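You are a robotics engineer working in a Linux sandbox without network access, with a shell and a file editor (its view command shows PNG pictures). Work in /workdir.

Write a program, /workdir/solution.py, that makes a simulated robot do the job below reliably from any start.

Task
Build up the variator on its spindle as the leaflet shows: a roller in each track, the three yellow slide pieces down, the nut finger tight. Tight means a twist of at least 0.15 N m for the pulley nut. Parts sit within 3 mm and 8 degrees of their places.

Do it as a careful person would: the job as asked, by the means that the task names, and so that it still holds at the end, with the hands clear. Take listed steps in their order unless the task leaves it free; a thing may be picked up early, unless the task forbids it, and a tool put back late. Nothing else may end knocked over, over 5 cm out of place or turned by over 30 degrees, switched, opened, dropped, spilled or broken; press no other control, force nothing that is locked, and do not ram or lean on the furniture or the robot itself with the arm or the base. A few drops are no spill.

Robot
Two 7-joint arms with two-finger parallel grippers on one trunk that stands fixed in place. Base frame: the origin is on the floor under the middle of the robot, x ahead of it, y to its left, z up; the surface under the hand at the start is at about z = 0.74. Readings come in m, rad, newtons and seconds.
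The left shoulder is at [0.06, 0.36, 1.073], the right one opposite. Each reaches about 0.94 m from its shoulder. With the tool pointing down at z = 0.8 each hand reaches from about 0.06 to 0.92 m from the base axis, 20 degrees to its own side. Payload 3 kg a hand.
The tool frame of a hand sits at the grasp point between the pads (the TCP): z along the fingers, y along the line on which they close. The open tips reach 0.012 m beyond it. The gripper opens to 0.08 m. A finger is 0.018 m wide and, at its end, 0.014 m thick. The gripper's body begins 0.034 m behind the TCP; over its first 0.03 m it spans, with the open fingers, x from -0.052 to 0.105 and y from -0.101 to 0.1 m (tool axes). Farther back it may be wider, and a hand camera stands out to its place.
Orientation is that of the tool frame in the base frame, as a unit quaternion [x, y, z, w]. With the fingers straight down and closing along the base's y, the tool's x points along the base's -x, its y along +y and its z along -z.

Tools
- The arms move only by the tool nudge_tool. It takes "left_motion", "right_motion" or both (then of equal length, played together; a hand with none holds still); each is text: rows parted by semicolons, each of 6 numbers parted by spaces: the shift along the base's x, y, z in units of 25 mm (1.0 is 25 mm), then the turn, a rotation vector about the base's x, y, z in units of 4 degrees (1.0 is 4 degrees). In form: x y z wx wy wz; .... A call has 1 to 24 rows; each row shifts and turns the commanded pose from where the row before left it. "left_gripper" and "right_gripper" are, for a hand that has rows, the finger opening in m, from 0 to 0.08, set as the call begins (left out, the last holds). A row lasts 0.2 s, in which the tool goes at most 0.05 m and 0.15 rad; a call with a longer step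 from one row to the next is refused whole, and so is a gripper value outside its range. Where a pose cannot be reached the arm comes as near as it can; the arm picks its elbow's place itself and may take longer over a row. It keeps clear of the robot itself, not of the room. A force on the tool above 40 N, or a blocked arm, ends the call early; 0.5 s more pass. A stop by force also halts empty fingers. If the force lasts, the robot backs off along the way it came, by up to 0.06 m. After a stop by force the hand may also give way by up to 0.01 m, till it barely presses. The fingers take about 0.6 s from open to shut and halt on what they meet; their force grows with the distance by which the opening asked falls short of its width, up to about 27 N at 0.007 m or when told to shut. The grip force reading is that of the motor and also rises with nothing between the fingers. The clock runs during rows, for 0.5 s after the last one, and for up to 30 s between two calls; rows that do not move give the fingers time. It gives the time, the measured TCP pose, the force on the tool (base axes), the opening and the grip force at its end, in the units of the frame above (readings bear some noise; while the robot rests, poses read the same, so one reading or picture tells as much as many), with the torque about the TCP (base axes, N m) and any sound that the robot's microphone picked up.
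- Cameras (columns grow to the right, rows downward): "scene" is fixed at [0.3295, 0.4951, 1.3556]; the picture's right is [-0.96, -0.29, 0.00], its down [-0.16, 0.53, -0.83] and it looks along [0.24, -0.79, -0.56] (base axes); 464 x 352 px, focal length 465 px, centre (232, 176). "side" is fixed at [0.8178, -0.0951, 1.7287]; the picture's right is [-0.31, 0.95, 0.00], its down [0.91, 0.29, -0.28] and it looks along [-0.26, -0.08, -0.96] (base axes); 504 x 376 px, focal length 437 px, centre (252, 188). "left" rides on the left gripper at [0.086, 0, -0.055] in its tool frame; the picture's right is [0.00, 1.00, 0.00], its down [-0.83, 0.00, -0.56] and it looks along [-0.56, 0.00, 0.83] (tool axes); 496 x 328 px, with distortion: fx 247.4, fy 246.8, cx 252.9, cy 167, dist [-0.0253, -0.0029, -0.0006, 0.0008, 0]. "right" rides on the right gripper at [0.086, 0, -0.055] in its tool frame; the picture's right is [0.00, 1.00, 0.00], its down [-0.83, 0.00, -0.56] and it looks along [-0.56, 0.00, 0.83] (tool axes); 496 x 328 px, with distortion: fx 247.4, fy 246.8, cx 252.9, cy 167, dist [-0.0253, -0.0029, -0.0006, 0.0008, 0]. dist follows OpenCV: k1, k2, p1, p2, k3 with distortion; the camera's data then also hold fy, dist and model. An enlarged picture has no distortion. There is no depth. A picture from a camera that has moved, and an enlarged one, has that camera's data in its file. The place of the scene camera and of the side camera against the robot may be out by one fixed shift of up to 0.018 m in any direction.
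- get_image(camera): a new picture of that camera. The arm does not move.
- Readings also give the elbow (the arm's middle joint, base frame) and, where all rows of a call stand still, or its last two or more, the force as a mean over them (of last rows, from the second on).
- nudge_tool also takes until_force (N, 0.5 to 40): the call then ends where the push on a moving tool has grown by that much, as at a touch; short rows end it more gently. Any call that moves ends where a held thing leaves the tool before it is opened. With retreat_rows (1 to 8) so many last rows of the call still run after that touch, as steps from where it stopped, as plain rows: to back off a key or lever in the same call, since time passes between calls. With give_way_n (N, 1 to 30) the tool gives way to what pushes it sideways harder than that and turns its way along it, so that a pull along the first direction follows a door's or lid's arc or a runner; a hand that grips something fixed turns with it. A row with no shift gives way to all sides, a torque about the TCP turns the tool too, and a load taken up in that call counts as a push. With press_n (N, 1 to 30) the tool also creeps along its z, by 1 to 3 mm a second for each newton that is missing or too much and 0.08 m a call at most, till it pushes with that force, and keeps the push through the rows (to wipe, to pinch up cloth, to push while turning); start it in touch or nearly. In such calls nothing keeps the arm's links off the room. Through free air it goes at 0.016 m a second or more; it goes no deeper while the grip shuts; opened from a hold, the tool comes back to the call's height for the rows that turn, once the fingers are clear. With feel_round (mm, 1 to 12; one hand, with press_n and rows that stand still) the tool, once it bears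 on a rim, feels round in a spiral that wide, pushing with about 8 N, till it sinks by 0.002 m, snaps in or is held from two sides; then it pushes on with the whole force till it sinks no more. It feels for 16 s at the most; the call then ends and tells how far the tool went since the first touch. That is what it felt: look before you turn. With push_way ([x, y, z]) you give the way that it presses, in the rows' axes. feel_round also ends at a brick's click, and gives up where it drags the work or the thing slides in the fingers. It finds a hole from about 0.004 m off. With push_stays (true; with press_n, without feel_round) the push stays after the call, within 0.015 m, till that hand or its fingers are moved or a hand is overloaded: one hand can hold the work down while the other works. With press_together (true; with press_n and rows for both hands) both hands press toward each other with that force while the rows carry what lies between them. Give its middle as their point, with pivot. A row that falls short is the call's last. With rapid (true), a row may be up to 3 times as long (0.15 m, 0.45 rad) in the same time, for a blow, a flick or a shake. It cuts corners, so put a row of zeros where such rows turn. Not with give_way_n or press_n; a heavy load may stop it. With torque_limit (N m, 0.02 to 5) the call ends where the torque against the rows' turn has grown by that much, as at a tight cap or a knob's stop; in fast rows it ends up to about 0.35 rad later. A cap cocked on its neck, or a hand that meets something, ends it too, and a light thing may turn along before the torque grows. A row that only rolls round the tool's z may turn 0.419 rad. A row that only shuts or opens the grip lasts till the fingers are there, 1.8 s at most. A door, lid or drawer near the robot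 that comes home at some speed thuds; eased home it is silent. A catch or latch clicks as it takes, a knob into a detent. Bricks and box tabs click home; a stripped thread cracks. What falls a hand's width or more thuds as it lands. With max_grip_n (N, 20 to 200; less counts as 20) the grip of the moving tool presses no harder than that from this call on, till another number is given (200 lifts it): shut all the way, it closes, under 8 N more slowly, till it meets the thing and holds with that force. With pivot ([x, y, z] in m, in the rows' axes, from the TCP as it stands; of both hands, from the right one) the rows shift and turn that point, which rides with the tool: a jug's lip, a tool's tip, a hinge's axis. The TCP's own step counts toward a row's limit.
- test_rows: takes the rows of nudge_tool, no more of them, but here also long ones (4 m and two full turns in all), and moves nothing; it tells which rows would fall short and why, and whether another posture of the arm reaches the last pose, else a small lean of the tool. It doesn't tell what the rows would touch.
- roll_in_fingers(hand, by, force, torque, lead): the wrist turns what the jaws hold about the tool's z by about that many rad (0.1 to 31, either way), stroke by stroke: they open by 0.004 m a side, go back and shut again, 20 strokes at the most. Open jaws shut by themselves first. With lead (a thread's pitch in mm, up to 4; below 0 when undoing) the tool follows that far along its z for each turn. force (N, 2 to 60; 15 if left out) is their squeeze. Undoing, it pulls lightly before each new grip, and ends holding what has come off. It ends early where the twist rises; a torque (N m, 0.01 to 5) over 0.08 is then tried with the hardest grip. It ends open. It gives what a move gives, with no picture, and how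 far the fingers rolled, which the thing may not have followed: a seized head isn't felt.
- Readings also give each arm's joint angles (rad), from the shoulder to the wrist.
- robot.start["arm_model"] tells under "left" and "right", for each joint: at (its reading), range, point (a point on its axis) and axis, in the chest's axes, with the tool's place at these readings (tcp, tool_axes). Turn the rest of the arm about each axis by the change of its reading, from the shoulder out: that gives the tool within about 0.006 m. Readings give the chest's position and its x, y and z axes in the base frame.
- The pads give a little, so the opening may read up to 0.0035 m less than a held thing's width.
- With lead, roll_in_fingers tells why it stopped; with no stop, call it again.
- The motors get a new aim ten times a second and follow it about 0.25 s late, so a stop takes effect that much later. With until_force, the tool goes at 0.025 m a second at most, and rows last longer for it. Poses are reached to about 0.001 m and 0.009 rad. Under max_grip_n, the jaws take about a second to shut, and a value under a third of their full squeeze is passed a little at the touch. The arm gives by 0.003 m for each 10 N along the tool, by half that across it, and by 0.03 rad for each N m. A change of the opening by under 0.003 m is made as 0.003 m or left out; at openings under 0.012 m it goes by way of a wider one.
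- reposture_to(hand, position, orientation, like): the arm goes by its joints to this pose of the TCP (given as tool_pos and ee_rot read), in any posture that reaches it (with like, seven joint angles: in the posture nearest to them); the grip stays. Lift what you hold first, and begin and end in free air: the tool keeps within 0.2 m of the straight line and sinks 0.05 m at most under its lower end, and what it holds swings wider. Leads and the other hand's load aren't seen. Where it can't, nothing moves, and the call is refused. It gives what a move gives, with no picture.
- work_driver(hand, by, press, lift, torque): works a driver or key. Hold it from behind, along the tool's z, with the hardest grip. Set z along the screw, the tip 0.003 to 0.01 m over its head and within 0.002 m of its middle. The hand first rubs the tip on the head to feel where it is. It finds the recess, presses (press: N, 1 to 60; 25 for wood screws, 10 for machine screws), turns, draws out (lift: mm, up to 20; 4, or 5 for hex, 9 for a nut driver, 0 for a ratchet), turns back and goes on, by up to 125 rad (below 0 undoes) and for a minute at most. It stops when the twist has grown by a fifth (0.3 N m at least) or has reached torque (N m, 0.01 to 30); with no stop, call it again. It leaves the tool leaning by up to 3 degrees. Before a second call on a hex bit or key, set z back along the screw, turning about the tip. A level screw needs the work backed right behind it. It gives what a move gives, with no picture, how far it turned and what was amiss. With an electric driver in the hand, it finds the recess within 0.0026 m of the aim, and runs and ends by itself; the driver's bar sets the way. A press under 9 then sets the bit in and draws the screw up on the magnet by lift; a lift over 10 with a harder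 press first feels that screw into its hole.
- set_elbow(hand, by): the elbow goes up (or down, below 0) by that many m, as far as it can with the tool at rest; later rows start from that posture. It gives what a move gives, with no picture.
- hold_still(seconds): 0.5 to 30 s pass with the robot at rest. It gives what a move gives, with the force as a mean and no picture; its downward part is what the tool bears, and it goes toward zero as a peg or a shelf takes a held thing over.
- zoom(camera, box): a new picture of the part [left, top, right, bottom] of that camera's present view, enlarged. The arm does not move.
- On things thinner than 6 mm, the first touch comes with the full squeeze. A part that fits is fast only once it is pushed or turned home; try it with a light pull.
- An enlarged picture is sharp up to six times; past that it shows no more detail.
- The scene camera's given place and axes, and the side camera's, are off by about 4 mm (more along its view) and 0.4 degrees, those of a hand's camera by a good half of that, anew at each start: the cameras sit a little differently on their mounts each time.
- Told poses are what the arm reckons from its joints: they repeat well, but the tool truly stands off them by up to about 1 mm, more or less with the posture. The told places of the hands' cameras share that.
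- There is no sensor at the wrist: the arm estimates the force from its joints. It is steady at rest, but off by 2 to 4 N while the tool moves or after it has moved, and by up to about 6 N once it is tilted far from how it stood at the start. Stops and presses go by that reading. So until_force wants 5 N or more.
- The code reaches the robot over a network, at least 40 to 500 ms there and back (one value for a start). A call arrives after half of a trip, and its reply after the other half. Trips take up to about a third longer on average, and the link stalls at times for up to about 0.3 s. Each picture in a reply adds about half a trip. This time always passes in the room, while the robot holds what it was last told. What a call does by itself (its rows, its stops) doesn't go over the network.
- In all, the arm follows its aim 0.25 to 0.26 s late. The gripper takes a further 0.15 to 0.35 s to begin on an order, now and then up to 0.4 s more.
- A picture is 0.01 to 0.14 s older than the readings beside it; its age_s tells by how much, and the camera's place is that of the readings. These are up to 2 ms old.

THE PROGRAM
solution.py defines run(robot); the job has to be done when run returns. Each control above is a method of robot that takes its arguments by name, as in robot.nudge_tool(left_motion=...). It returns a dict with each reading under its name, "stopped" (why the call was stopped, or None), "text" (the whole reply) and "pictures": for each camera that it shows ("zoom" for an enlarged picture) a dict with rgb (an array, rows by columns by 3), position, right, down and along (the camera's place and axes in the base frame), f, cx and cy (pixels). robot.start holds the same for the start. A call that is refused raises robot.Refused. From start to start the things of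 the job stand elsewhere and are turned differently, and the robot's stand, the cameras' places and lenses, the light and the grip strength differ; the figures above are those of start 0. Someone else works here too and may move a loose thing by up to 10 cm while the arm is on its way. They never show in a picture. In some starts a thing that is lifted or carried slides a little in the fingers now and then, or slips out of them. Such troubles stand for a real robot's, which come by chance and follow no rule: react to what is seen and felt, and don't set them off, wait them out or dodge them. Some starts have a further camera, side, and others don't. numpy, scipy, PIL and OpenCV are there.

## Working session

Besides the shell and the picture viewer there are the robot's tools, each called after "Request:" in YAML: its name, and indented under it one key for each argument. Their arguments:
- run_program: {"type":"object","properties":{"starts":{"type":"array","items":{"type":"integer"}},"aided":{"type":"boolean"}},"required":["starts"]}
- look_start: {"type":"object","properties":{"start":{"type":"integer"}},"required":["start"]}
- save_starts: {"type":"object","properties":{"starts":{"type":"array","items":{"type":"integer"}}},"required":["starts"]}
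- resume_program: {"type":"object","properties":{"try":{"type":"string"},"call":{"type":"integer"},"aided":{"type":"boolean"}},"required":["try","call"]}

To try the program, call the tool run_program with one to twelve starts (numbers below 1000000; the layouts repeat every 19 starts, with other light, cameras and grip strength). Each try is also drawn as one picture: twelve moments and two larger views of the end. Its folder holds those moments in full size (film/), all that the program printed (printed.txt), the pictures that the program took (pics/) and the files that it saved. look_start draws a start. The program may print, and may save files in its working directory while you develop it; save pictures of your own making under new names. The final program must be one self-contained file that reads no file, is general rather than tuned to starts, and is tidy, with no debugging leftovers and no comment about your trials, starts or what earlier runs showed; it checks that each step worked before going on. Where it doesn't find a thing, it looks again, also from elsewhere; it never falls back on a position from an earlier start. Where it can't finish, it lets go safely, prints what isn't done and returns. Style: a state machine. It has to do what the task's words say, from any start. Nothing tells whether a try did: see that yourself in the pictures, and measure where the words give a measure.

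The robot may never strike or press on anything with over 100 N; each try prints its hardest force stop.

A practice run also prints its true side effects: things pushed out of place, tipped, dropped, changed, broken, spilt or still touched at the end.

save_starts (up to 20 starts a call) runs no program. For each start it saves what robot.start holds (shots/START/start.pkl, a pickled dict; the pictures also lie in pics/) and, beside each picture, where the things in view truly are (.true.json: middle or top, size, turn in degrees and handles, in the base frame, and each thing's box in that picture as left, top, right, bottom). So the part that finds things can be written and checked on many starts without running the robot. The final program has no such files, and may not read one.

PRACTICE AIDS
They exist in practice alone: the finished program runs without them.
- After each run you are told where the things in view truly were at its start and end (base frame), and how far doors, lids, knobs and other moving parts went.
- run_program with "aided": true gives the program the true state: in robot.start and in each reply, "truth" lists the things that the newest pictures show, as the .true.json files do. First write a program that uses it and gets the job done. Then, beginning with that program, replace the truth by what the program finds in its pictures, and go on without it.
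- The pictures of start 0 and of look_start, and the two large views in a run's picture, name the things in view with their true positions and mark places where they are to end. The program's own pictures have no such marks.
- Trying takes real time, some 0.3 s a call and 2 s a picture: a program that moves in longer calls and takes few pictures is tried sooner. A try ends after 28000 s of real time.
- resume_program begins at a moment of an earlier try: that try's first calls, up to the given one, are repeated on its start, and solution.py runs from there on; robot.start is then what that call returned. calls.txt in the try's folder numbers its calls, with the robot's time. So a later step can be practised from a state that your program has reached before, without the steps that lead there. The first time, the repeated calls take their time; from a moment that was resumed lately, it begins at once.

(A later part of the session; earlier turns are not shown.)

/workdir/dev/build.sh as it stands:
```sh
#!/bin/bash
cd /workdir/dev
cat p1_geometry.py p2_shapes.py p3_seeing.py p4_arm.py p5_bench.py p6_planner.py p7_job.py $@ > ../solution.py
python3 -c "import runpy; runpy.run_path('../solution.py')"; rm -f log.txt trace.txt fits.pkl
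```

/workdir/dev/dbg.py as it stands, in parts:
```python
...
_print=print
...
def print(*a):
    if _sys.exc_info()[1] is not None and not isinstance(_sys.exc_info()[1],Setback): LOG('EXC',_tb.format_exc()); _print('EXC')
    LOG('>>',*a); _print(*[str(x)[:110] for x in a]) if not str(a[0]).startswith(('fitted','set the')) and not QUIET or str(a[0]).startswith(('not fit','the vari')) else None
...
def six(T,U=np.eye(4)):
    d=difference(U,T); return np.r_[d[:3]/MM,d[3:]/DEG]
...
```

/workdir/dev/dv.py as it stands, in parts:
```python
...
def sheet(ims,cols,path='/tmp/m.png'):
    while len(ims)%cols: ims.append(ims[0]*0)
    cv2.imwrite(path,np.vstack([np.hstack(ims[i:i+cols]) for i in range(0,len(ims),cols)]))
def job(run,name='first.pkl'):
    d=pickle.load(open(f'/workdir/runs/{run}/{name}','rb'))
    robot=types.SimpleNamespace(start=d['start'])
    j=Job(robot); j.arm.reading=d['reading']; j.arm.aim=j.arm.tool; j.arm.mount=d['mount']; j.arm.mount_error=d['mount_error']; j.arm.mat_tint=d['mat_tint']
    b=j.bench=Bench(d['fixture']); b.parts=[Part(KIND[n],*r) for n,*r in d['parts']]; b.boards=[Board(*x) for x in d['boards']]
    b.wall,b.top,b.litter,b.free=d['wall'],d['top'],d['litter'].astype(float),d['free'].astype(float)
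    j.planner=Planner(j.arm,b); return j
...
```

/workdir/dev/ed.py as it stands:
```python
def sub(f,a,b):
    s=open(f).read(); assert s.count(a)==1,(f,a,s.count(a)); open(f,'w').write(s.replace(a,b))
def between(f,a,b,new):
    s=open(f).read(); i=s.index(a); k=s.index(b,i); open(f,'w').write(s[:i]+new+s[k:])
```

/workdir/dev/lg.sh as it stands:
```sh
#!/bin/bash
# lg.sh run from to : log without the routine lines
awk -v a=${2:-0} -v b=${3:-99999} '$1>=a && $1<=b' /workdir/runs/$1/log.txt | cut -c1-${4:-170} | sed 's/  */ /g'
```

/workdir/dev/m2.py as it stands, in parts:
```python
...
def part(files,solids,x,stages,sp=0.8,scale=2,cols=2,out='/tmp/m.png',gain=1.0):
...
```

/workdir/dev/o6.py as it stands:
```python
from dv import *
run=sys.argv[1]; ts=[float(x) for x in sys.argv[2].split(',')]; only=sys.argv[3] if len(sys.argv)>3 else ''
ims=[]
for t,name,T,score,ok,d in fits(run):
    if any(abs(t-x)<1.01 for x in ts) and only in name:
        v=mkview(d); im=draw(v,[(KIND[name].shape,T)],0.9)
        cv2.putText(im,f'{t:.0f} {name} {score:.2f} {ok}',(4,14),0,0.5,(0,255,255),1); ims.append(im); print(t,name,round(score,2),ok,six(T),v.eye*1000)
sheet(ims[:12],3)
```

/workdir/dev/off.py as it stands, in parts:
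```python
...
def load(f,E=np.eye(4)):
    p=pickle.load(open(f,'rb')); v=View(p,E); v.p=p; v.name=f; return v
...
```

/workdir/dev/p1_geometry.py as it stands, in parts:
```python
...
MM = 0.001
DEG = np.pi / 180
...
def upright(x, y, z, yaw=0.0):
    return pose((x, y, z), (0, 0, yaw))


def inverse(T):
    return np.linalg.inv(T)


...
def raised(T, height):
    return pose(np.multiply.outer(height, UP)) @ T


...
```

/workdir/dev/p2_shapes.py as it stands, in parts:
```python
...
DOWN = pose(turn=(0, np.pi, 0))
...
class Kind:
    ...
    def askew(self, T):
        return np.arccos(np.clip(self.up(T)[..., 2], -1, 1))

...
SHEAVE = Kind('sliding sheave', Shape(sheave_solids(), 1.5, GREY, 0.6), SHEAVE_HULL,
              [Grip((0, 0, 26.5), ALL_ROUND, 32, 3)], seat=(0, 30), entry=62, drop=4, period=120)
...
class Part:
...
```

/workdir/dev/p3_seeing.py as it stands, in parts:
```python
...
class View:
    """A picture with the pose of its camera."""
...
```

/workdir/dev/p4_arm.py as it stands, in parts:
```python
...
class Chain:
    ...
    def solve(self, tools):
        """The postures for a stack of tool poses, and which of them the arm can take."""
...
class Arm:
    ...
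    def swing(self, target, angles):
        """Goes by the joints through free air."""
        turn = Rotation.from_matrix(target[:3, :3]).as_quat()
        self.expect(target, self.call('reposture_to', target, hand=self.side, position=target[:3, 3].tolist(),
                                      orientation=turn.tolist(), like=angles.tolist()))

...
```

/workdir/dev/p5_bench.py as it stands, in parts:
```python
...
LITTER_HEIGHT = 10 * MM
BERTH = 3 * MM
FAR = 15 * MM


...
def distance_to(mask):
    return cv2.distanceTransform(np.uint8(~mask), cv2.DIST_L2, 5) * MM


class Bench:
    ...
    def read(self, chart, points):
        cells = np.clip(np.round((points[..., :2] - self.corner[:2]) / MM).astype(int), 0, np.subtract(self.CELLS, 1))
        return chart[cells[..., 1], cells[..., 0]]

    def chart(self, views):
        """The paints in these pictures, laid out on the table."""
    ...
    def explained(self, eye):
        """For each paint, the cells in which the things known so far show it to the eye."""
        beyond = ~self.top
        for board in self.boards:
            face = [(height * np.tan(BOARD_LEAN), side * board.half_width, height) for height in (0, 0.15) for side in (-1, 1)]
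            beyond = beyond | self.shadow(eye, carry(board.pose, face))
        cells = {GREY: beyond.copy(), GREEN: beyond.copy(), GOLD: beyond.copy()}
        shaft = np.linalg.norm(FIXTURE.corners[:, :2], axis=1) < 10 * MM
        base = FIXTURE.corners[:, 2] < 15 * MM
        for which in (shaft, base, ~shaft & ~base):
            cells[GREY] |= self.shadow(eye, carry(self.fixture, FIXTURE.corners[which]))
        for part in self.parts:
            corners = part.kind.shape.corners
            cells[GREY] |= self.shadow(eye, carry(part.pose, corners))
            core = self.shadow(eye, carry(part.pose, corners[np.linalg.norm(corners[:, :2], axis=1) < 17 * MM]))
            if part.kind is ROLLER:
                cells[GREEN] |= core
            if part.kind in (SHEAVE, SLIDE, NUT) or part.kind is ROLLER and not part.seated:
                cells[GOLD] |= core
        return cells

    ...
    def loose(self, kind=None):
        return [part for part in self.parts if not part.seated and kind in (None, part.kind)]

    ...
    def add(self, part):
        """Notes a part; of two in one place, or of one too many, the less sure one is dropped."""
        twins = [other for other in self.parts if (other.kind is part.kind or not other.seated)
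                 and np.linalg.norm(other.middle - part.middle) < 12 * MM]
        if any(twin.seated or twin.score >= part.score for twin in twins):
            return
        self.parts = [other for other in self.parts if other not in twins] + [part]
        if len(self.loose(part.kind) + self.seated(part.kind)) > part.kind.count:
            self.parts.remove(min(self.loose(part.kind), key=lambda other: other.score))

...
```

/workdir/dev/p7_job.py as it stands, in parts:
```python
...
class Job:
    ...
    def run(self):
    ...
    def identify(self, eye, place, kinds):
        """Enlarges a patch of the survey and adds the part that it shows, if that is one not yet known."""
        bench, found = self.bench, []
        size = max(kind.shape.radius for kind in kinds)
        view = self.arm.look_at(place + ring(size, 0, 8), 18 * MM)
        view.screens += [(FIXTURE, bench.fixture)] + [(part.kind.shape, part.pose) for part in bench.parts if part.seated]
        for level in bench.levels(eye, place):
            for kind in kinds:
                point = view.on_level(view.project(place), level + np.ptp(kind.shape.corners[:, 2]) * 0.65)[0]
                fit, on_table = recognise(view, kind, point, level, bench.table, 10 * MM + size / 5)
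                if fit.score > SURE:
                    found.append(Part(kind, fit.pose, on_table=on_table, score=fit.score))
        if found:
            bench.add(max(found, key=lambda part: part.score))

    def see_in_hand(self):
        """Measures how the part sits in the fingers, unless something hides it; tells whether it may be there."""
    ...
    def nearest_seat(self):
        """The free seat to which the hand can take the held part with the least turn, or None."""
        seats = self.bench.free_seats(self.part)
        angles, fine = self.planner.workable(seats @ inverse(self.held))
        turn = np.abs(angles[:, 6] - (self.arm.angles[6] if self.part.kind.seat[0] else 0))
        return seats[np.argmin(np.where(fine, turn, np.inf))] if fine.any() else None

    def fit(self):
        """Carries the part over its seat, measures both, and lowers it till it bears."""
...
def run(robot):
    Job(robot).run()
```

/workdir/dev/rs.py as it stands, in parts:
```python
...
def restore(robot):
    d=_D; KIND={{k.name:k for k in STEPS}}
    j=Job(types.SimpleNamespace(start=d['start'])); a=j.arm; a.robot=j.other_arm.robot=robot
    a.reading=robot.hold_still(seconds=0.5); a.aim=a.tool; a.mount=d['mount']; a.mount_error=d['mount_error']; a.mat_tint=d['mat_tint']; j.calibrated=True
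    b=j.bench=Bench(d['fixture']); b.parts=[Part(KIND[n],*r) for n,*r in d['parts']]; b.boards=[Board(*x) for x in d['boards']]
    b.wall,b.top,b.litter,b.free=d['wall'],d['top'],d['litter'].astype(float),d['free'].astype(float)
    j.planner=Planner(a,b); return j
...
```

Request:
run_program:
  starts: [13,14,15,16,17,18]
  aided: true

```text
start 13: the program ran to its end; ended at 814 s after 465 calls; force stops 0; side effects: none; picture: runs/032_start13/film.png
truly, at the start (base frame, m): pulley boss middle [0.329, -0.067, 0.755], turned 171.0 degrees; sliding sheave middle [0.59, -0.376, 0.76], turned -60.0 degrees; roller weight middle [0.585, -0.103, 0.749], turned -142.0 degrees; roller weight middle [0.354, -0.022, 0.749], turned 79.0 degrees; roller weight middle [0.632, -0.045, 0.749], turned 149.0 degrees; roller weight middle [0.64, -0.217, 0.749], turned -162.0 degrees; roller weight middle [0.491, -0.1, 0.749], turned -135.0 degrees; roller weight middle [0.392, -0.017, 0.749], turned -131.0 degrees; ramp plate middle [0.413, -0.281, 0.754], turned -139.0 degrees; slide piece middle [0.433, 0.014, 0.748], turned -93.0 degrees; slide piece middle [0.309, -0.195, 0.748], turned 28.0 degrees; slide piece middle [0.313, -0.108, 0.748], turned 9.0 degrees; pulley washer middle [0.583, -0.229, 0.741], turned -118.0 degrees; pulley nut middle [0.36, -0.152, 0.747], turned -23.0 degrees; steel plate middle [0.465, 0.117, 0.751], turned -90.0 degrees; steel plate middle [0.59, 0.117, 0.751], turned -90.0 degrees
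truly, at the end (base frame, m): pulley boss middle [0.483, -0.185, 0.785], turned -118.0 degrees; sliding sheave middle [0.482, -0.185, 0.79], turned 29.0 degrees; roller weight middle [0.481, -0.213, 0.79], turned 89.0 degrees; roller weight middle [0.483, -0.157, 0.79], turned 89.0 degrees; roller weight middle [0.506, -0.2, 0.79], turned 147.0 degrees; roller weight middle [0.507, -0.171, 0.79], turned -151.0 degrees; roller weight middle [0.458, -0.171, 0.79], turned -31.0 degrees; roller weight middle [0.458, -0.199, 0.79], turned -151.0 degrees; ramp plate middle [0.483, -0.185, 0.807], turned 148.0 degrees; slide piece middle [0.438, -0.184, 0.804], turned 178.0 degrees; slide piece middle [0.506, -0.147, 0.804], turned 58.0 degrees; slide piece middle [0.503, -0.224, 0.804], turned -62.0 degrees; pulley washer middle [0.483, -0.185, 0.815], turned 97.0 degrees; pulley nut middle [0.483, -0.185, 0.823], turned -14.0 degrees; release bearing middle [0.34, 0.227, 0.745], turned -90.0 degrees; clutch bolt middle [0.428, 0.223, 0.755], turned -90.0 degrees
the variator is built up and the nut is tight

start 14: the program ran to its end; ended at 1176 s after 721 calls; force stops 0; side effects: none; picture: runs/032_start14/film.png
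truly, at the start (base frame, m): pulley boss middle [0.359, -0.271, 0.755], turned -116.0 degrees; sliding sheave middle [0.636, -0.444, 0.76], turned 166.0 degrees; roller weight middle [0.391, -0.218, 0.749], turned 138.0 degrees; roller weight middle [0.695, -0.317, 0.749], turned 18.0 degrees; roller weight middle [0.674, -0.073, 0.749], turned 57.0 degrees; roller weight middle [0.571, -0.159, 0.749], turned 91.0 degrees; roller weight middle [0.429, -0.028, 0.749], turned 13.0 degrees; roller weight middle [0.439, -0.138, 0.749], turned -148.0 degrees; ramp plate middle [0.484, -0.477, 0.747], turned 13.0 degrees; slide piece middle [0.669, -0.229, 0.748], turned -46.0 degrees; slide piece middle [0.414, -0.289, 0.748], turned 98.0 degrees; slide piece middle [0.51, -0.129, 0.748], turned 102.0 degrees; pulley washer middle [0.616, -0.336, 0.741], turned -60.0 degrees; pulley nut middle [0.425, -0.077, 0.747], turned 42.0 degrees; steel plate middle [0.515, 0.067, 0.751], turned -90.0 degrees; steel plate middle [0.64, 0.067, 0.751], turned -90.0 degrees
truly, at the end (base frame, m): pulley boss middle [0.533, -0.235, 0.785], turned -135.0 degrees; sliding sheave middle [0.533, -0.235, 0.79], turned -88.0 degrees; roller weight middle [0.534, -0.263, 0.79], turned 91.0 degrees; roller weight middle [0.557, -0.248, 0.79], turned -28.0 degrees; roller weight middle [0.532, -0.207, 0.79], turned 92.0 degrees; roller weight middle [0.509, -0.25, 0.79], turned 32.0 degrees; roller weight middle [0.557, -0.221, 0.79], turned -148.0 degrees; roller weight middle [0.508, -0.221, 0.79], turned -28.0 degrees; ramp plate middle [0.533, -0.235, 0.807], turned 31.0 degrees; slide piece middle [0.555, -0.273, 0.804], turned -59.0 degrees; slide piece middle [0.554, -0.196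, 0.804], turned 62.0 degrees; slide piece middle [0.489, -0.236, 0.804], turned -178.0 degrees; pulley washer middle [0.533, -0.235, 0.815], turned 55.0 degrees; pulley nut middle [0.533, -0.235, 0.823], turned 17.0 degrees; friction plate middle [0.391, 0.293, 0.752], turned -90.0 degrees; lifter plate middle [0.388, 0.404, 0.753], turned -90.0 degrees
the variator is built up and the nut is tight

start 15: the program ran to its end; ended at 951 s after 530 calls; force stops 0; side effects: none; picture: runs/032_start15/film.png
truly, at the start (base frame, m): pulley boss middle [0.403, -0.539, 0.755], turned -23.0 degrees; sliding sheave middle [0.547, -0.506, 0.76], turned -65.0 degrees; roller weight middle [0.301, -0.25, 0.749], turned -46.0 degrees; roller weight middle [0.39, -0.134, 0.749], turned 91.0 degrees; roller weight middle [0.627, -0.194, 0.749], turned -7.0 degrees; roller weight middle [0.66, -0.157, 0.749], turned -114.0 degrees; roller weight middle [0.391, -0.192, 0.749], turned 115.0 degrees; roller weight middle [0.312, -0.084, 0.749], turned 137.0 degrees; ramp plate middle [0.391, -0.411, 0.757], turned -10.0 degrees; slide piece middle [0.65, -0.262, 0.748], turned 166.0 degrees; slide piece middle [0.374, -0.296, 0.748], turned 96.0 degrees; slide piece middle [0.552, -0.196, 0.748], turned -3.0 degrees; pulley washer middle [0.603, -0.272, 0.751], turned -118.0 degrees; pulley nut middle [0.503, -0.395, 0.747], turned 4.0 degrees; steel plate middle [0.34, 0.017, 0.751], turned -90.0 degrees; steel plate middle [0.465, 0.017, 0.751], turned -90.0 degrees
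truly, at the end (base frame, m): pulley boss middle [0.483, -0.285, 0.785], turned 94.0 degrees; sliding sheave middle [0.483, -0.285, 0.79], turned 29.0 degrees; roller weight middle [0.459, -0.299, 0.79], turned 29.0 degrees; roller weight middle [0.507, -0.272, 0.79], turned 29.0 degrees; roller weight middle [0.507, -0.299, 0.79], turned -31.0 degrees; roller weight middle [0.482, -0.313, 0.79], turned 89.0 degrees; roller weight middle [0.459, -0.271, 0.79], turned 149.0 degrees; roller weight middle [0.484, -0.258, 0.79], turned 89.0 degrees; ramp plate middle [0.483, -0.285, 0.807], turned 28.0 degrees; slide piece middle [0.504, -0.324, 0.804], turned -61.0 degrees; slide piece middle [0.439, -0.284, 0.804], turned 179.0 degrees; slide piece middle [0.506, -0.247, 0.804], turned 59.0 degrees; pulley washer middle [0.483, -0.285, 0.815], turned -167.0 degrees; pulley nut middle [0.483, -0.285, 0.823], turned -103.0 degrees; friction plate middle [0.341, 0.243, 0.752], turned -90.0 degrees; lifter plate middle [0.338, 0.354, 0.753], turned -90.0 degrees
the variator is built up and the nut is tight

start 16: the program ran to its end; ended at 814 s after 463 calls; force stops 0; side effects: none; picture: runs/032_start16/film.png
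truly, at the start (base frame, m): pulley boss middle [0.428, -0.186, 0.755], turned -175.0 degrees; sliding sheave middle [0.608, -0.39, 0.76], turned 21.0 degrees; roller weight middle [0.475, -0.157, 0.749], turned -23.0 degrees; roller weight middle [0.752, -0.082, 0.749], turned 92.0 degrees; roller weight middle [0.663, -0.245, 0.749], turned 10.0 degrees; roller weight middle [0.429, -0.117, 0.749], turned 15.0 degrees; roller weight middle [0.782, 0.03, 0.749], turned 174.0 degrees; roller weight middle [0.583, -0.28, 0.749], turned -38.0 degrees; ramp plate middle [0.448, -0.441, 0.747], turned -74.0 degrees; slide piece middle [0.479, -0.008, 0.748], turned -135.0 degrees; slide piece middle [0.389, -0.241, 0.748], turned 92.0 degrees; slide piece middle [0.56, 0.037, 0.748], turned -33.0 degrees; pulley washer middle [0.688, -0.118, 0.741], turned -99.0 degrees; pulley nut middle [0.724, -0.23, 0.747], turned 79.0 degrees; steel plate middle [0.565, 0.117, 0.751], turned -90.0 degrees; clutch bolt middle [0.628, 0.223, 0.755], turned -90.0 degrees
truly, at the end (base frame, m): pulley boss middle [0.583, -0.185, 0.785], turned 136.0 degrees; sliding sheave middle [0.584, -0.185, 0.79], turned 29.0 degrees; roller weight middle [0.56, -0.171, 0.79], turned -30.0 degrees; roller weight middle [0.584, -0.214, 0.79], turned 89.0 degrees; roller weight middle [0.56, -0.199, 0.79], turned 29.0 degrees; roller weight middle [0.608, -0.2, 0.79], turned 149.0 degrees; roller weight middle [0.608, -0.172, 0.79], turned -151.0 degrees; ramp plate middle [0.583, -0.185, 0.807], turned 29.0 degrees; slide piece middle [0.539, -0.184, 0.804], turned 179.0 degrees; slide piece middle [0.606, -0.148, 0.804], turned 59.0 degrees; slide piece middle [0.605, -0.224, 0.804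], turned -61.0 degrees; pulley washer middle [0.583, -0.185, 0.815], turned 107.0 degrees; pulley nut middle [0.583, -0.185, 0.823], turned -75.0 degrees; friction plate middle [0.441, 0.343, 0.752], turned -90.0 degrees; release bearing middle [0.44, 0.227, 0.745], turned -90.0 degrees; steel plate middle [0.565, 0.117, 0.751], turned -90.0 degrees
the variator is built up and the nut is tight

start 17: the program ran to its end; ended at 905 s after 572 calls; force stops 0; side effects: none; picture: runs/032_start17/film.png
truly, at the start (base frame, m): pulley boss middle [0.656, -0.128, 0.755], turned 152.0 degrees; sliding sheave middle [0.685, -0.298, 0.76], turned 114.0 degrees; roller weight middle [0.403, -0.173, 0.749], turned -62.0 degrees; roller weight middle [0.392, -0.235, 0.749], turned -12.0 degrees; roller weight middle [0.454, -0.231, 0.749], turned -79.0 degrees; roller weight middle [0.382, -0.011, 0.749], turned 154.0 degrees; roller weight middle [0.585, -0.262, 0.749], turned 13.0 degrees; roller weight middle [0.492, -0.022, 0.749], turned -128.0 degrees; ramp plate middle [0.419, -0.39, 0.754], turned -56.0 degrees; slide piece middle [0.524, -0.096, 0.748], turned -158.0 degrees; slide piece middle [0.479, -0.182, 0.748], turned -62.0 degrees; slide piece middle [0.489, -0.231, 0.748], turned 31.0 degrees; pulley washer middle [0.722, -0.17, 0.747], turned -88.0 degrees; pulley nut middle [0.757, -0.05, 0.747], turned 77.0 degrees; steel plate middle [0.44, 0.117, 0.751], turned -90.0 degrees; steel plate middle [0.565, 0.117, 0.751], turned -90.0 degrees
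truly, at the end (base frame, m): pulley boss middle [0.583, -0.185, 0.785], turned 157.0 degrees; sliding sheave middle [0.583, -0.185, 0.79], turned 36.0 degrees; roller weight middle [0.58, -0.158, 0.79], turned -84.0 degrees; roller weight middle [0.558, -0.174, 0.79], turned -24.0 degrees; roller weight middle [0.586, -0.213, 0.79], turned -84.0 degrees; roller weight middle [0.609, -0.197, 0.79], turned 156.0 degrees; roller weight middle [0.56, -0.202, 0.79], turned -144.0 degrees; roller weight middle [0.606, -0.169, 0.79], turned -144.0 degrees; ramp plate middle [0.583, -0.185, 0.807], turned -85.0 degrees; slide piece middle [0.539, -0.19, 0.804], turned -174.0 degrees; slide piece middle [0.609, -0.221, 0.804], turned -55.0 degrees; slide piece middle [0.601, -0.145, 0.804], turned 66.0 degrees; pulley washer middle [0.582, -0.185, 0.815], turned -82.0 degrees; pulley nut middle [0.583, -0.185, 0.823], turned 79.0 degrees; friction plate middle [0.441, 0.343, 0.752], turned -90.0 degrees; release bearing middle [0.44, 0.227, 0.745], turned -90.0 degrees
the variator is built up and the nut is tight

start 18: the program ran to its end; ended at 912 s after 548 calls; force stops 0; side effects: none; picture: runs/032_start18/film.png
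truly, at the start (base frame, m): pulley boss middle [0.554, -0.22, 0.755], turned 2.0 degrees; sliding sheave middle [0.737, -0.349, 0.76], turned -18.0 degrees; roller weight middle [0.515, -0.103, 0.749], turned -102.0 degrees; roller weight middle [0.476, -0.141, 0.749], turned 21.0 degrees; roller weight middle [0.441, -0.052, 0.749], turned 69.0 degrees; roller weight middle [0.449, -0.239, 0.749], turned -142.0 degrees; roller weight middle [0.803, -0.054, 0.749], turned -89.0 degrees; roller weight middle [0.495, 0.018, 0.749], turned -74.0 degrees; ramp plate middle [0.519, -0.39, 0.755], turned 105.0 degrees; slide piece middle [0.465, -0.093, 0.748], turned -168.0 degrees; slide piece middle [0.744, -0.215, 0.748], turned -167.0 degrees; slide piece middle [0.487, -0.271, 0.748], turned 71.0 degrees; pulley washer middle [0.749, -0.157, 0.748], turned -75.0 degrees; pulley nut middle [0.755, 0.032, 0.747], turned -105.0 degrees; steel plate middle [0.49, 0.117, 0.751], turned -90.0 degrees; release bearing middle [0.49, 0.227, 0.745], turned -90.0 degrees
truly, at the end (base frame, m): pulley boss middle [0.633, -0.185, 0.785], turned 27.0 degrees; sliding sheave middle [0.633, -0.185, 0.79], turned 35.0 degrees; roller weight middle [0.61, -0.202, 0.79], turned -145.0 degrees; roller weight middle [0.657, -0.169, 0.79], turned 35.0 degrees; roller weight middle [0.608, -0.173, 0.79], turned 155.0 degrees; roller weight middle [0.658, -0.197, 0.79], turned 155.0 degrees; roller weight middle [0.636, -0.214, 0.79], turned -85.0 degrees; roller weight middle [0.631, -0.157, 0.79], turned -85.0 degrees; ramp plate middle [0.633, -0.185, 0.807], turned 34.0 degrees; slide piece middle [0.589, -0.188, 0.804], turned -175.0 degrees; slide piece middle [0.658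, -0.222, 0.804], turned -55.0 degrees; slide piece middle [0.652, -0.145, 0.804], turned 64.0 degrees; pulley washer middle [0.633, -0.185, 0.815], turned 134.0 degrees; pulley nut middle [0.633, -0.185, 0.823], turned 141.0 degrees; steel plate middle [0.615, 0.117, 0.751], turned -90.0 degrees; leaflet middle [0.957, -0.14, 0.873], turned -95.0 degrees
the variator is built up and the nut is tight
```

```bash
cd /workdir/dev; cat > ev.sh <<'EOF'
#!/bin/bash
# ev.sh run... : the notable events
for r in "$@"; do echo "== $r"; grep -h "DROP\|TILT\|>> \|STOP\|EXC\|SOUND\|  turn\|  roll\|press_home\|survey \[[^]]" /workdir/runs/$r/log.txt | grep -v "fitted the\|variator is" | sed 's/^ *\([0-9]*\) *[0-9]* */\1 /; s/  */ /g; s/the twist at the wrist rose to the torque asked for/TQ/; s/>> //; s/ in the fingers//; s/ the / /g; s/\(roll [A-Za-z]* [0-9.]*\).*/\1/; s/\(survey \[[^]]*\]\).*/\1/' | cut -c1-90 | tr '\n' '|'; echo; done
EOF
chmod +x ev.sh; ./ev.sh 032_start1{3,4,5,6,7,8}
```

```text
== 032_start13
71 DROP boss [329.3 -67. 771.5]|76 fit: part left fingers|85 approach: boss is not where it was|144 set boss aside|194 DROP sliding sheave [ 482.6 -185.4 853.4]|199 fit: part left fingers|234 TILT -15.4|301 TILT 16.69|465 DROP slide piece [ 503.1 -225.1 833.8]|470 fit: part left fingers|472 choose press_home |538 set slide piece aside|592 set washer aside|705 roll None 17.63|766 roll None 15.71|800 roll TQ 4.1|807 turn None 20.7 29.4 0.06|811 tightened nut with 0.32 N m or more|
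== 032_start14
74 take: boss is not between fingers|125 take: fingers shut to 0.0 mm on boss|176 take: boss is not between fingers|230 set boss aside|278 DROP slide piece [ 509.8 -129. 771.7]|284 set_aside: part left fingers|341 set slide piece aside|392 DROP roller [429.5 -27.5 780.2]|397 fit: part left fingers|436 take: roller is not between fingers|528 TILT 21.69|533 check: roller does not sit right|536 choose press_home |614 TILT -22.09|619 check: roller does not sit right|623 choose press_home |699 set roller aside|844 set slide piece aside|908 set slide piece aside|965 DROP washer [ 533. -234.4 884.5]|970 fit: part left fingers|1064 roll None 17.98|1125 roll None 15.71|1160 roll TQ 4.1|1170 turn None 20.5 32.9 0.38|1174 tightened nut with 0.36 N m or more|
== 032_start15
91 set boss aside|145 set slide piece aside|165 fit: part left fingers|258 DROP roller [ 507.3 -299.9 825.1]|263 fit: part left fingers|328 TILT -15.14|420 set roller aside|453 TILT -22.48|458 check: roller does not sit right|462 choose press_home |516 set ramp plate aside|627 set slide piece aside|674 DROP washer [ 482.9 -284.9 853.9]|679 fit: part left fingers|701 DROP nut [ 485.1 -398.6 786.8]|707 fit: part left fingers|742 set nut aside|841 roll None 17.98|903 roll None 15.71|938 roll TQ 4.08|945 turn None 20.6 28.8 0.44|949 tightened nut with 0.32 N m or more|
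== 032_start16
140 DROP roller [ 607.5 -199.9 827.6]|144 fit: part left fingers|177 TILT 17.13|182 check: roller does not sit right|185 choose press_home |263 TILT 21.02|266 check: roller does not sit right|269 choose press_home |412 DROP slide piece [ 538.8 -185. 832.9]|416 fit: part left fingers|524 set slide piece aside|549 slide piece stopped 4.4 mm above its seat|558 slide piece stopped 4.5 mm above its seat|624 DROP nut [ 583. -185.8 853.8]|628 fit: part left fingers|707 roll None 17.28|768 roll None 15.71|802 roll TQ 4.55|809 turn None 20.5 32.1 0.34|813 tightened nut with 0.35 N m or more|
== 032_start17
71 DROP boss [ 583.8 -185. 855.6]|75 fit: part left fingers|101 set slide piece aside|153 DROP roller [382.5 -11.5 780.4]|158 fit: part left fingers|207 TILT 17.41|225 take: roller is not between fingers|360 set roller aside|416 set roller aside|444 TILT -14.74|483 set ramp plate aside|565 set slide piece aside|618 set slide piece aside|670 fit: washer sits 5.8 mm and 6 degrees off|680 set washer aside|725 DROP nut [ 583.2 -184.5 835.6]|728 fit: part left fingers|808 roll None 19.9|869 roll None 15.71|894 roll TQ 1.94|900 turn None 20.5 30.7 0.08|904 tightened nut with 0.34 N m or more|
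== 032_start18
109 DROP washer [ 632.7 -335.2 773.1]|114 set_aside: part left fingers|158 fit: part left fingers|200 DROP sliding sheave [ 737.8 -261. 770. ]|203 fit: part left fingers|296 TILT 19.12|300 check: roller does not sit right|303 choose press_home |469 set roller aside|500 TILT -16.08|503 check: roller does not sit right|507 choose press_home |650 set slide piece aside|721 DROP nut [ 633.3 -185.1 834.8]|725 fit: part left fingers|804 roll None 18.85|865 roll None 15.71|898 roll TQ 3.19|907 turn None 21.0 25.9 0.26|911 tightened nut with 0.29 N m or more|
```

```bash
cd /workdir/dev; ./lg.sh 032_start14 50 235 150 | grep -v "looks\|survey"; ./lg.sh 032_start15 148 200 150 | grep -v "looks\|survey";  ./lg.sh 032_start18 140 200 150 | grep -v "looks\|survey"; ./lg.sh 032_start16 535 575 150
```

```text
 52 20 choose approach ('boss', 112, 'fetch', [303.0, -186.0, 759.0], 'yaw', -1, 'lean', 50)
 64 21 approach approach [ 288.8 -182.6 751.4 -0.1 -90. -0.1] True ('boss', 79, 'fetch', [289.0, -183.0, 757.0], 'yaw', 0, 'lean', 40)
 66 21 approach take [ 292.3 -187.4 751.4 0. -90. 0. ] True ('boss', 78, 'fetch', [292.0, -187.0, 757.0], 'yaw', 0, 'lean', 40)
 74 22 in hand True 0.53 [ 0.3 -6.3 -0.3 -0.2 0.1 0.2]
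 74 22 >> take: the boss is not between the fingers
 97 39 choose approach ('boss', 94, 'fetch', [289.0, -328.0, 755.0], 'yaw', 91, 'lean', 45)
 107 39 approach approach [ 297.7 -354.2 751.4 -0.1 -90. -0.1] True ('boss', 80, 'fetch', [297.0, -354.0, 757.0], 'yaw', 0, 'lean', 40)
 111 40 approach approach [ 288.3 -369.1 751.4 -69.5 -69.2 -69.5] True ('boss', 80, 'fetch', [288.0, -339.0, 757.0], 'yaw', 90, 'lean', 40)
 114 41 approach take [ 261.2 -359. 751.4 127.1 -0.4 127.1] True ('boss', 80, 'fetch', [291.0, -359.0, 757.0], 'yaw', 0, 'lean', 40)
 122 42 in hand True 0.46 [ -0.8 1.4 5.2 0.2 -15.8 -0.2]
 125 42 >> take: the fingers shut to 0.0 mm on the boss
 147 59 choose approach ('boss', 127, 'fetch', [295.0, -339.0, 761.0], 'yaw', 27, 'lean', 25)
 163 60 approach take [ 261.6 -333.5 737.3 118.3 -2.2 133.8] False ('boss', 122, 'fetch', [270.0, -334.0, 754.0], 'yaw', -2, 'lean', 40)
 176 61 in hand False 0.27 [0. 0. 0. 0. 0. 0.]
 176 61 >> take: the boss is not between the fingers
 199 77 choose approach ('boss', 49, 'fetch', [360.0, -270.0, 773.0], 'yaw', 11, 'lean', 5)
 208 77 approach take [ 359.3 -270.3 740.3 -0. -0. -0. ] True ('boss', 48, 'fetch', [360.0, -270.0, 773.0], 'yaw', 11, 'lean', 5)
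 215 78 in hand True 0.6 [-0.4 0.1 -0.4 0.1 -0.1 0. ]
 217 78 taken 20.9
 219 78 in hand True 0.62 [-0.5 0.2 -0.5 0. -0.4 0. ]
 226 78 creep True [ 0.6 -0.4 3.6 -0.1 0.4 -0.2] [-0.2 -0.7 2.9]
 230 78 let go at [-0.6 0.6 0.4 0.1 0.4 0.1]
 230 78 >> set the boss aside
 230 78 choose approach ('boss', 1, 'direct', [353.0, -75.0, 772.0], 'yaw', 75, 'lean', 0)
 231 78 approach take [353.1 -74.5 740.3 0. -0. 0. ] True ('boss', 0, 'direct', [353.0, -75.0, 772.0], 'yaw', 82, 'lean', 0)
 148 28 approach take [ 546.8 -506.2 739.7 0. 0. 85.1] True ('sliding sheave', 0, 'direct', [547.0, -506.0, 776.0], 'yaw', -50, 'lean',
 158 29 in hand True 0.59 [ 0. -0.2 -0.1 -0. 0.2 0. ]
 161 29 taken 30.8
 165 29 >> fit: the part left the fingers
 167 32 sits sliding sheave False 0.14 [ 4.5 5.7 14.4 1.1 -18.9]
 194 52 choose approach ('sliding sheave', 2, 'direct', [554.0, -398.0, 776.0], 'yaw', -26, 'lean', 0)
 142 43 approach take [ 737.2 -348.9 739.8 -0. 0. 11.7] True ('sliding sheave', 0, 'direct', [737.0, -349.0, 776.0], 'yaw', -48, 'lean',
 151 44 in hand True 0.6 [ 0.4 -0. 0.5 0.1 0.1 0.1]
 154 44 taken 31.4
 158 44 >> fit: the part left the fingers
 158 48 sits sliding sheave False 0.14 [ 2. 3.9 -0.7 3. -40.4]
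 176 64 choose approach ('sliding sheave', 1, 'direct', [738.0, -260.0, 776.0], 'yaw', 29, 'lean', 0)
 186 66 approach take [ 737.8 -260.3 739.8 0. 0. 88.6] True ('sliding sheave', 0, 'direct', [738.0, -260.0, 776.0], 'yaw', 29, 'lean', 
 195 67 in hand True 0.61 [-0.1 0.2 -0.1 -0. 0. -0. ]
 198 67 taken 31.4
 200 67 DROP sliding sheave [ 737.8 -261. 770. ]
 535 78 taken 15.5
 542 78 in hand True 0.68 [ 0.1 -0.2 -0.1 -0.2 1.1 -0.1]
 542 78 sheave 0.68 [ 0.3 -0.2 59.1] [np.float64(-0.1)]
 549 78 creep True [ 0.4 0. 7.4 0.2 -0.3 -0.1] [-1.8 -0.2 2.1]
 549 78 >> the slide piece stopped 4.4 mm above its seat
 551 79 in hand True 0.68 [ 0. -0.1 0. 0.4 -0. 0.7]
 551 79 sheave 0.68 [ 0.5 -0.1 59.2] [np.float64(-0.1)]
 558 79 creep True [ 0. 0.3 7.5 -0.1 0. 0.1] [-1.3 -0.1 3.2]
 558 79 >> the slide piece stopped 4.5 mm above its seat
 560 79 in hand True 0.68 [-0. -0. -0. 0.1 -0.1 0.1]
 560 80 sheave 0.68 [ 0.6 -0.2 59. ] [np.float64(-0.1)]
 569 80 let go at [-1.8 0. -3.8 -0. 0.1 0.1]
 569 80 sits slide piece True 0.9 [0.1 0.5 0.5 0.2 0.8]
 569 80 >> fitted the slide piece
 569 80 choose approach ('washer', 1, 'direct', [689.0, -118.0, 753.0], 'yaw', -177, 'lean', 0)
 572 81 looks washer 0.72 True
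 572 81 approach take [ 687. -118. 739.7 -0. 0. 0. ] True ('washer', 0, 'direct', [687.0, -118.0, 753.0], 'yaw', -178, 'lean', 0)
```

```bash
cd /workdir/dev; t(){ awk -v a=$2 -v b=$3 '$1>=a && $1<=b' ../runs/$1/trace.txt | sed 's/  */ /g; s/ q \[[^]]*\]//' | cut -c1-250; echo; }; t 032_start15 156 166; t 032_start18 150 159; ./lg.sh 032_start14 40 64 600 | grep "survey\|looks boss"; python3 o6.py 032_start14 52,64,66,107,163,199 boss
```

```text
 157.6 r nudge tool [ 547. -507. 773.2] yaw -50 aim-tool [-0.2 0.8 -0.5 -0.1 0.2 -0.1] F [ 0.3 -0.3 -1.6] gap 41.6 ['until_force'] 
 160.7 r nudge tool [ 546.9 -506.9 773.3] yaw -50 aim-tool [-0.1 0.7 -0.6 -0.1 0.2 -0.1] F [ 0.1 -0.1 -1.5] gap 30.8 ['right_gripper'] 
 162.7 r nudge tool [ 546.5 -506.8 803.4] yaw -50 aim-tool [ 0.3 0.6 0.3 -0.1 0.2 -0.2] F [-1.3 -3.1 -3.5] gap 30.8 [] 

 150.7 r nudge tool [ 737.2 -348.8 773.2] yaw -49 aim-tool [-0. -0.1 -0.4 0.1 -0. 0.2] F [-0.4 0.5 -0.4] gap 41.8 ['until_force'] 
 153.8 r nudge tool [ 737.2 -348.8 773.2] yaw -49 aim-tool [-0. -0.1 -0.4 0. 0.1 0.2] F [ 0.1 0.6 -0.4] gap 31.4 ['right_gripper'] 
 155.8 r nudge tool [ 736.5 -349.2 803.9] yaw -49 aim-tool [ 0.7 0.3 -0.1 0.1 -0. 0.2] F [ 2.1 0.1 -4.5] gap 31.4 [] 

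 52 19 survey [] [('ramp ', 483, -479, 747, 42, 0, 0.66), ('rolle', 573, -160, 749, 90, 0, 0.64), ('rolle', 430, -28, 749, 14, 0, 0.53), ('rolle', 440, -139, 749, 33, 0, 0.53), ('rolle', 392, -217, 741, 138, 0, 0.65), ('nut', 426, -77, 747, 11, 0, 0.7), ('slide', 511, -130, 748, 102, 0, 0.67), ('slide', 414, -290, 748, 97, 0, 0.59), ('boss', 287, -186, 756, -1, 77, 0.66), ('washe', 617, -338, 742, 0, 0, 0.62), ('slidi', 635, -444, 760, 76, 0, 0.58), ('rolle', 676, -73, 749, 56, 0, 0.55), ('rolle', 696, -318, 749, 18, 0, 0.55), ('slide', 670, -229, 748, -46, 0, 0.67)]
 64 20 looks boss 0.48 True
63.8 boss rec 0.48 True [ 288.8 -182.6  751.4   -0.1  -90.    -0.1] [ 257.  -203.5  899.3]
66.3 boss rec 0.35 True [ 292.3 -187.4  751.4    0.   -90.     0. ] [ 297.9 -182.6  901. ]
107.2 boss rec 0.3 True [ 297.7 -354.2  751.4   -0.1  -90.    -0.1] [ 289.3 -349.   915.6]
```

View /tmp/m.png

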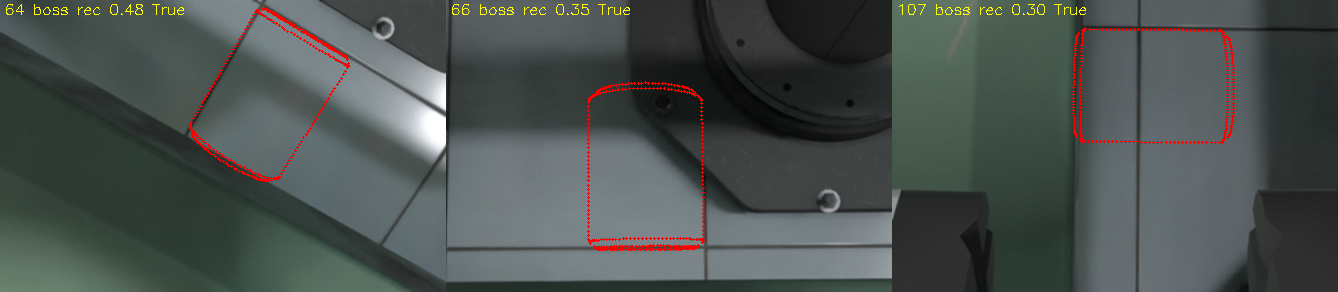

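```bash
cd /workdir/dev; cat > o13.py <<'EOF'
from dv import *
import re
def survey_views(run,j):
    """the look_over pictures of the first survey"""
    out=[]
    fs=sorted(glob.glob(f'/workdir/runs/{run}/pics/*zoom*.json'))
    for f in fs:
        d=json.load(open(f)); d=d.get('camera',d) if 'position' not in d else d
        im=cv2.imread(f[:-5]+'.png')
        if im is None: im=cv2.imread(f[:-5]+'.jpg')
        d['rgb']=im[...,::-1]; out.append((f,d))
        if len(out)>70: break
    six_=[];cur=[]
    for f,d in out:
        if 590<d['f']<650:
            cur.append(View(d,j.arm.mount_error,j.arm.mat_tint))
            if len(cur)==6: six_.append(cur); cur=[]
        else: cur=[]
    return six_
def ortho(b,views):
    im=np.zeros(b.CELLS[::-1]+(3,),np.uint8)
    for view in views:
        lens = np.array([[view.focal[0], 0, view.centre[0]], [0, view.focal[1], view.centre[1]], [0, 0, 1]])
        to_pixels = lens @ view.T[:3, :3].T @ np.c_[MM * X, MM * Y, b.corner - view.eye]
        p=cv2.warpPerspective(view.rgb[...,::-1].copy(), to_pixels, b.CELLS, flags=cv2.INTER_LINEAR | cv2.WARP_INVERSE_MAP)
        im=np.where(p.any(2,keepdims=True),p,im)
    return im
COL=np.uint8([(60,110,60),(160,160,160),(0,255,0),(0,220,255),(40,80,160),(0,0,0)])
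if __name__=='__main__':
    run=sys.argv[1]; j=job(run); b=j.bench; vs=survey_views(run,j); ims=[]
    print(len(vs),j.arm.mat_tint*100)
    for v in vs[:2]:
        c=COL[b.chart(v)]; cv2.drawContours(c,cv2.findContours(np.uint8(b.top),0,1)[0],-1,(0,0,255),2)
        ims+=[cv2.resize(x,None,fx=.55,fy=.55) for x in (ortho(b,v),c)]
    sheet(ims,4)
EOF
ls ../runs/032_start14/pics | head -5; python3 o13.py 032_start14
```

```text
000_left.json
000_left.png
000_right.json
000_right.png
000_scene.json
0 [19.5 14.1]Traceback (most recent call last):
  File "/workdir/dev/o13.py", line 35, in <module>
    sheet(ims,4)
    ~~~~~^^^^^^^
  File "/workdir/dev/dv.py", line 29, in sheet
    cv2.imwrite(path,np.vstack([np.hstack(ims[i:i+cols]) for i in range(0,len(ims),cols)]))
                     ~~~~~~~~~^^^^^^^^^^^^^^^^^^^^^^^^^^^^^^^^^^^^^^^^^^^^^^^^^^^^^^^^^^^^
    return _nx.concatenate(arrs, 0, dtype=dtype, casting=casting)
           ~~~~~~~~~~~~~~~^^^^^^^^^^^^^^^^^^^^^^^^^^^^^^^^^^^^^^^
ValueError: need at least one array to concatenate
```

View /tmp/m.png

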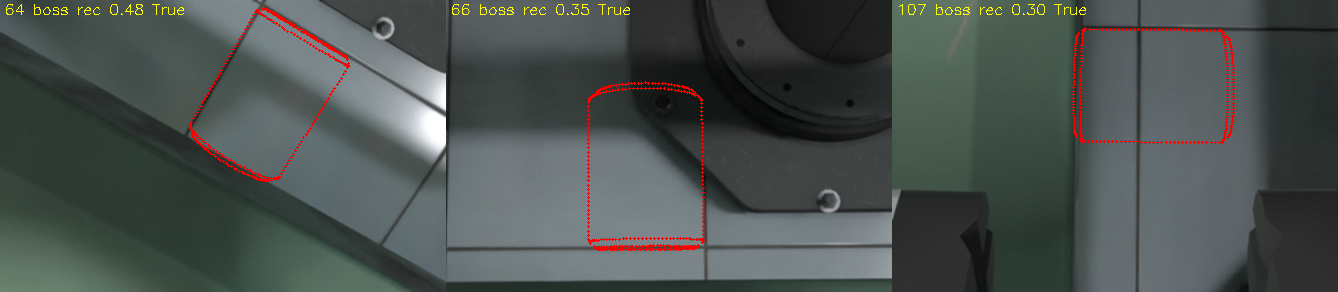

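```bash
cd /workdir/runs/032_start14/pics; ls | sed -n '7,60p' | tr '\n' ' '; ls | wc -l; f=$(ls *zoom*.json | sed -n 20p); head -c 700 $f
```

```text
000_side.json 000_side.png 004_right.json 004_right.png 005_zoom.json 005_zoom.png 009_zoom.json 009_zoom.png 011_zoom.json 011_zoom.png 013_zoom.json 013_zoom.png 016_zoom.json 016_zoom.png 018_zoom.json 018_zoom.png 021_zoom.json 021_zoom.png 023_zoom.json 023_zoom.png 025_zoom.json 025_zoom.png 028_zoom.json 028_zoom.png 030_zoom.json 030_zoom.png 033_zoom.json 033_zoom.png 034_zoom.json 034_zoom.png 035_zoom.json 035_zoom.png 036_zoom.json 036_zoom.png 037_zoom.json 037_zoom.png 038_zoom.json 038_zoom.png 039_zoom.json 039_zoom.png 040_zoom.json 040_zoom.png 041_zoom.json 041_zoom.png 043_zoom.json 043_zoom.png 044_zoom.json 044_zoom.png 045_zoom.json 045_zoom.png 046_zoom.json 046_zoom.png 047_zoom.json 047_zoom.png 666
{"position": [0.3838, -0.2745, 1.1056], "right": [-0.003, 1.0, 0.001], "down": [0.9439, 0.0026, 0.3304], "along": [0.3303, 0.0019, -0.9439], "f": 1414.3, "cx": -746.5, "cy": 474.0, "age_s": 0.041}
```

```bash
cd /workdir/dev; python3 - <<'EOF'
import json,glob
print([ (f[-13:-10],round(json.load(open(f))['f'])) for f in sorted(glob.glob('/workdir/runs/032_start14/pics/*zoom*.json'))[10:50]])
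EOF
```

```text
[('030', 616), ('033', 574), ('034', 598), ('035', 578), ('036', 589), ('037', 606), ('038', 593), ('039', 823), ('040', 1443), ('041', 1414), ('043', 1438), ('044', 1463), ('045', 1425), ('046', 1443), ('047', 1443), ('048', 1371), ('050', 1415), ('051', 1278), ('052', 1438), ('054', 574), ('055', 598), ('057', 578), ('058', 589), ('059', 606), ('060', 593), ('061', 958), ('062', 1440), ('063', 1450), ('065', 1452), ('069', 789), ('071', 858), ('076', 664), ('080', 574), ('081', 598), ('082', 578), ('083', 589), ('084', 606), ('085', 593), ('086', 823), ('087', 1443)]
```

```bash
cd /workdir/dev; python3 - <<'EOF'
import sys; sys.path.insert(0,'.')
from ed import *
sub('o13.py',"if 590<d['f']<650:","if 540<d['f']<640 and (cur or d['cx']>300 and d['cy']>250):")
sub('o13.py',"if len(out)>70: break","if len(out)>60: break")
EOF
python3 o13.py 032_start14
```

```text
3 [19.5 14.1]
```

View /tmp/m.png

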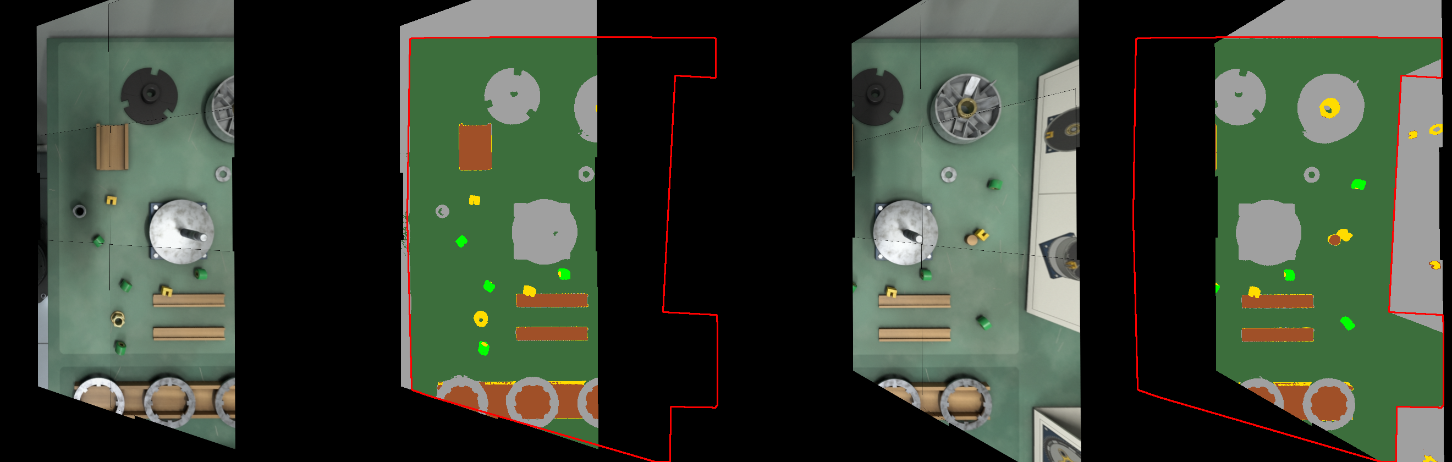

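```bash
cd /workdir/dev; awk '$2>=160 && $2<=168' ../runs/032_start15/calls.txt; awk '$2>=153 && $2<=160' ../runs/032_start18/calls.txt; cat > /tmp/e.py <<'EOF'
import sys; sys.path.insert(0,'.')
from ed import *
sub('p5_bench.py',"        beyond = ~self.top\n","        beyond = distance_to(~self.top) < BRINK\n")
sub('p5_bench.py',"BERTH = 3 * MM\n","BERTH = 3 * MM\nBRINK = 10 * MM\n")
sub('p5_bench.py','''        """Notes a part; of two in one place, or of one too many, the less sure one is dropped."""
''','''        """Notes a part that is on the table; of two in one place, or of one too many, the less sure one is dropped."""
        if self.read(distance_to(~self.top), part.middle) < BRINK:
            return
''')
sub('p7_job.py',"""                    found.append(Part(kind, fit.pose, on_table=on_table, score=fit.score))
""","""                    fallen = kind.askew(fit.pose) > 40 * DEG
                    found.append(Part(kind, fit.pose, on_table=on_table, score=fit.score * (0.55 if fallen else 1)))
""")
EOF
python3 /tmp/e.py; python3 - <<'EOF'
import sys; sys.path.insert(0,'/workdir/dev')
from dv import *
import glob
for r in sorted(glob.glob('/workdir/runs/0[23][29]_start*/first.pkl')):
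    j=job(r.split('/')[-2]); b=j.bench; d=distance_to(~b.top)
    print(r.split('/')[-2],sorted((round(float(b.read(d,p.middle))*1000),p.kind.name) for p in b.parts)[:2],end='; ')
EOF
```

```text
114 160.7 s nudge_tool
115 162.7 s nudge_tool
116 164.6 s reposture_to
117 166.7 s nudge_tool
118 166.9 s zoom
130 153.8 s nudge_tool
131 155.8 s nudge_tool
132 157.5 s reposture_to
133 157.6 s zoom
029_start10 [(31, 'slide piece'), (54, 'boss')]; 029_start11 [(52, 'slide piece'), (67, 'roller')]; 029_start12 [(38, 'slide piece'), (39, 'roller')]; 029_start3 [(56, 'roller'), (65, 'slide piece')]; 029_start8 [(50, 'slide piece'), (54, 'roller')]; 029_start9 [(46, 'roller'), (59, 'roller')]; 032_start13 [(61, 'slide piece'), (66, 'slide piece')]; 032_start14 [(0, 'boss'), (75, 'roller')]; 032_start15 [(54, 'roller'), (60, 'roller')]; 032_start16 [(42, 'slide piece'), (80, 'roller')]; 032_start17 [(35, 'roller'), (47, 'roller')]; 032_start18 [(44, 'roller'), (53, 'roller')]; 
```

```bash
cd /workdir/dev; cat > x3.py <<'EOF'
def run(robot):
    j=restore(robot); arm,b=j.arm,j.bench
    part=j.part=b.loose(SHEAVE)[0]; b.parts=[part]
    j.held=j.taken=inverse(upright(0.5469,-0.5069,0.7733,-50*DEG)@DOWN)@upright(0.5468,-0.5062,0.7397,85.1*DEG)
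    arm.held_gap=arm.gap
    here=arm.aim.copy(); there=raised(j.nearest_seat()@inverse(j.held),84*MM)
    j.see_in_hand(); print(six(j.held,j.taken),arm.reading['right_gripper_force'])
    for k in range(8):
        t=arm.reading['time']; T=[there,here][k%2]
        try: arm.swing(T,arm.chain.solve(T[None])[0][0])
        except Setback as s:
            _print(s,arm.reading['text'][:1500]); break
        dt=arm.reading['time']-t; j.see_in_hand(); print(k,round(dt,1),six(j.held,j.taken),round(arm.gap*1000,1))
EOF
python3 rs.py 032_start15 first.pkl x3.py
```

```text
(no output)
```

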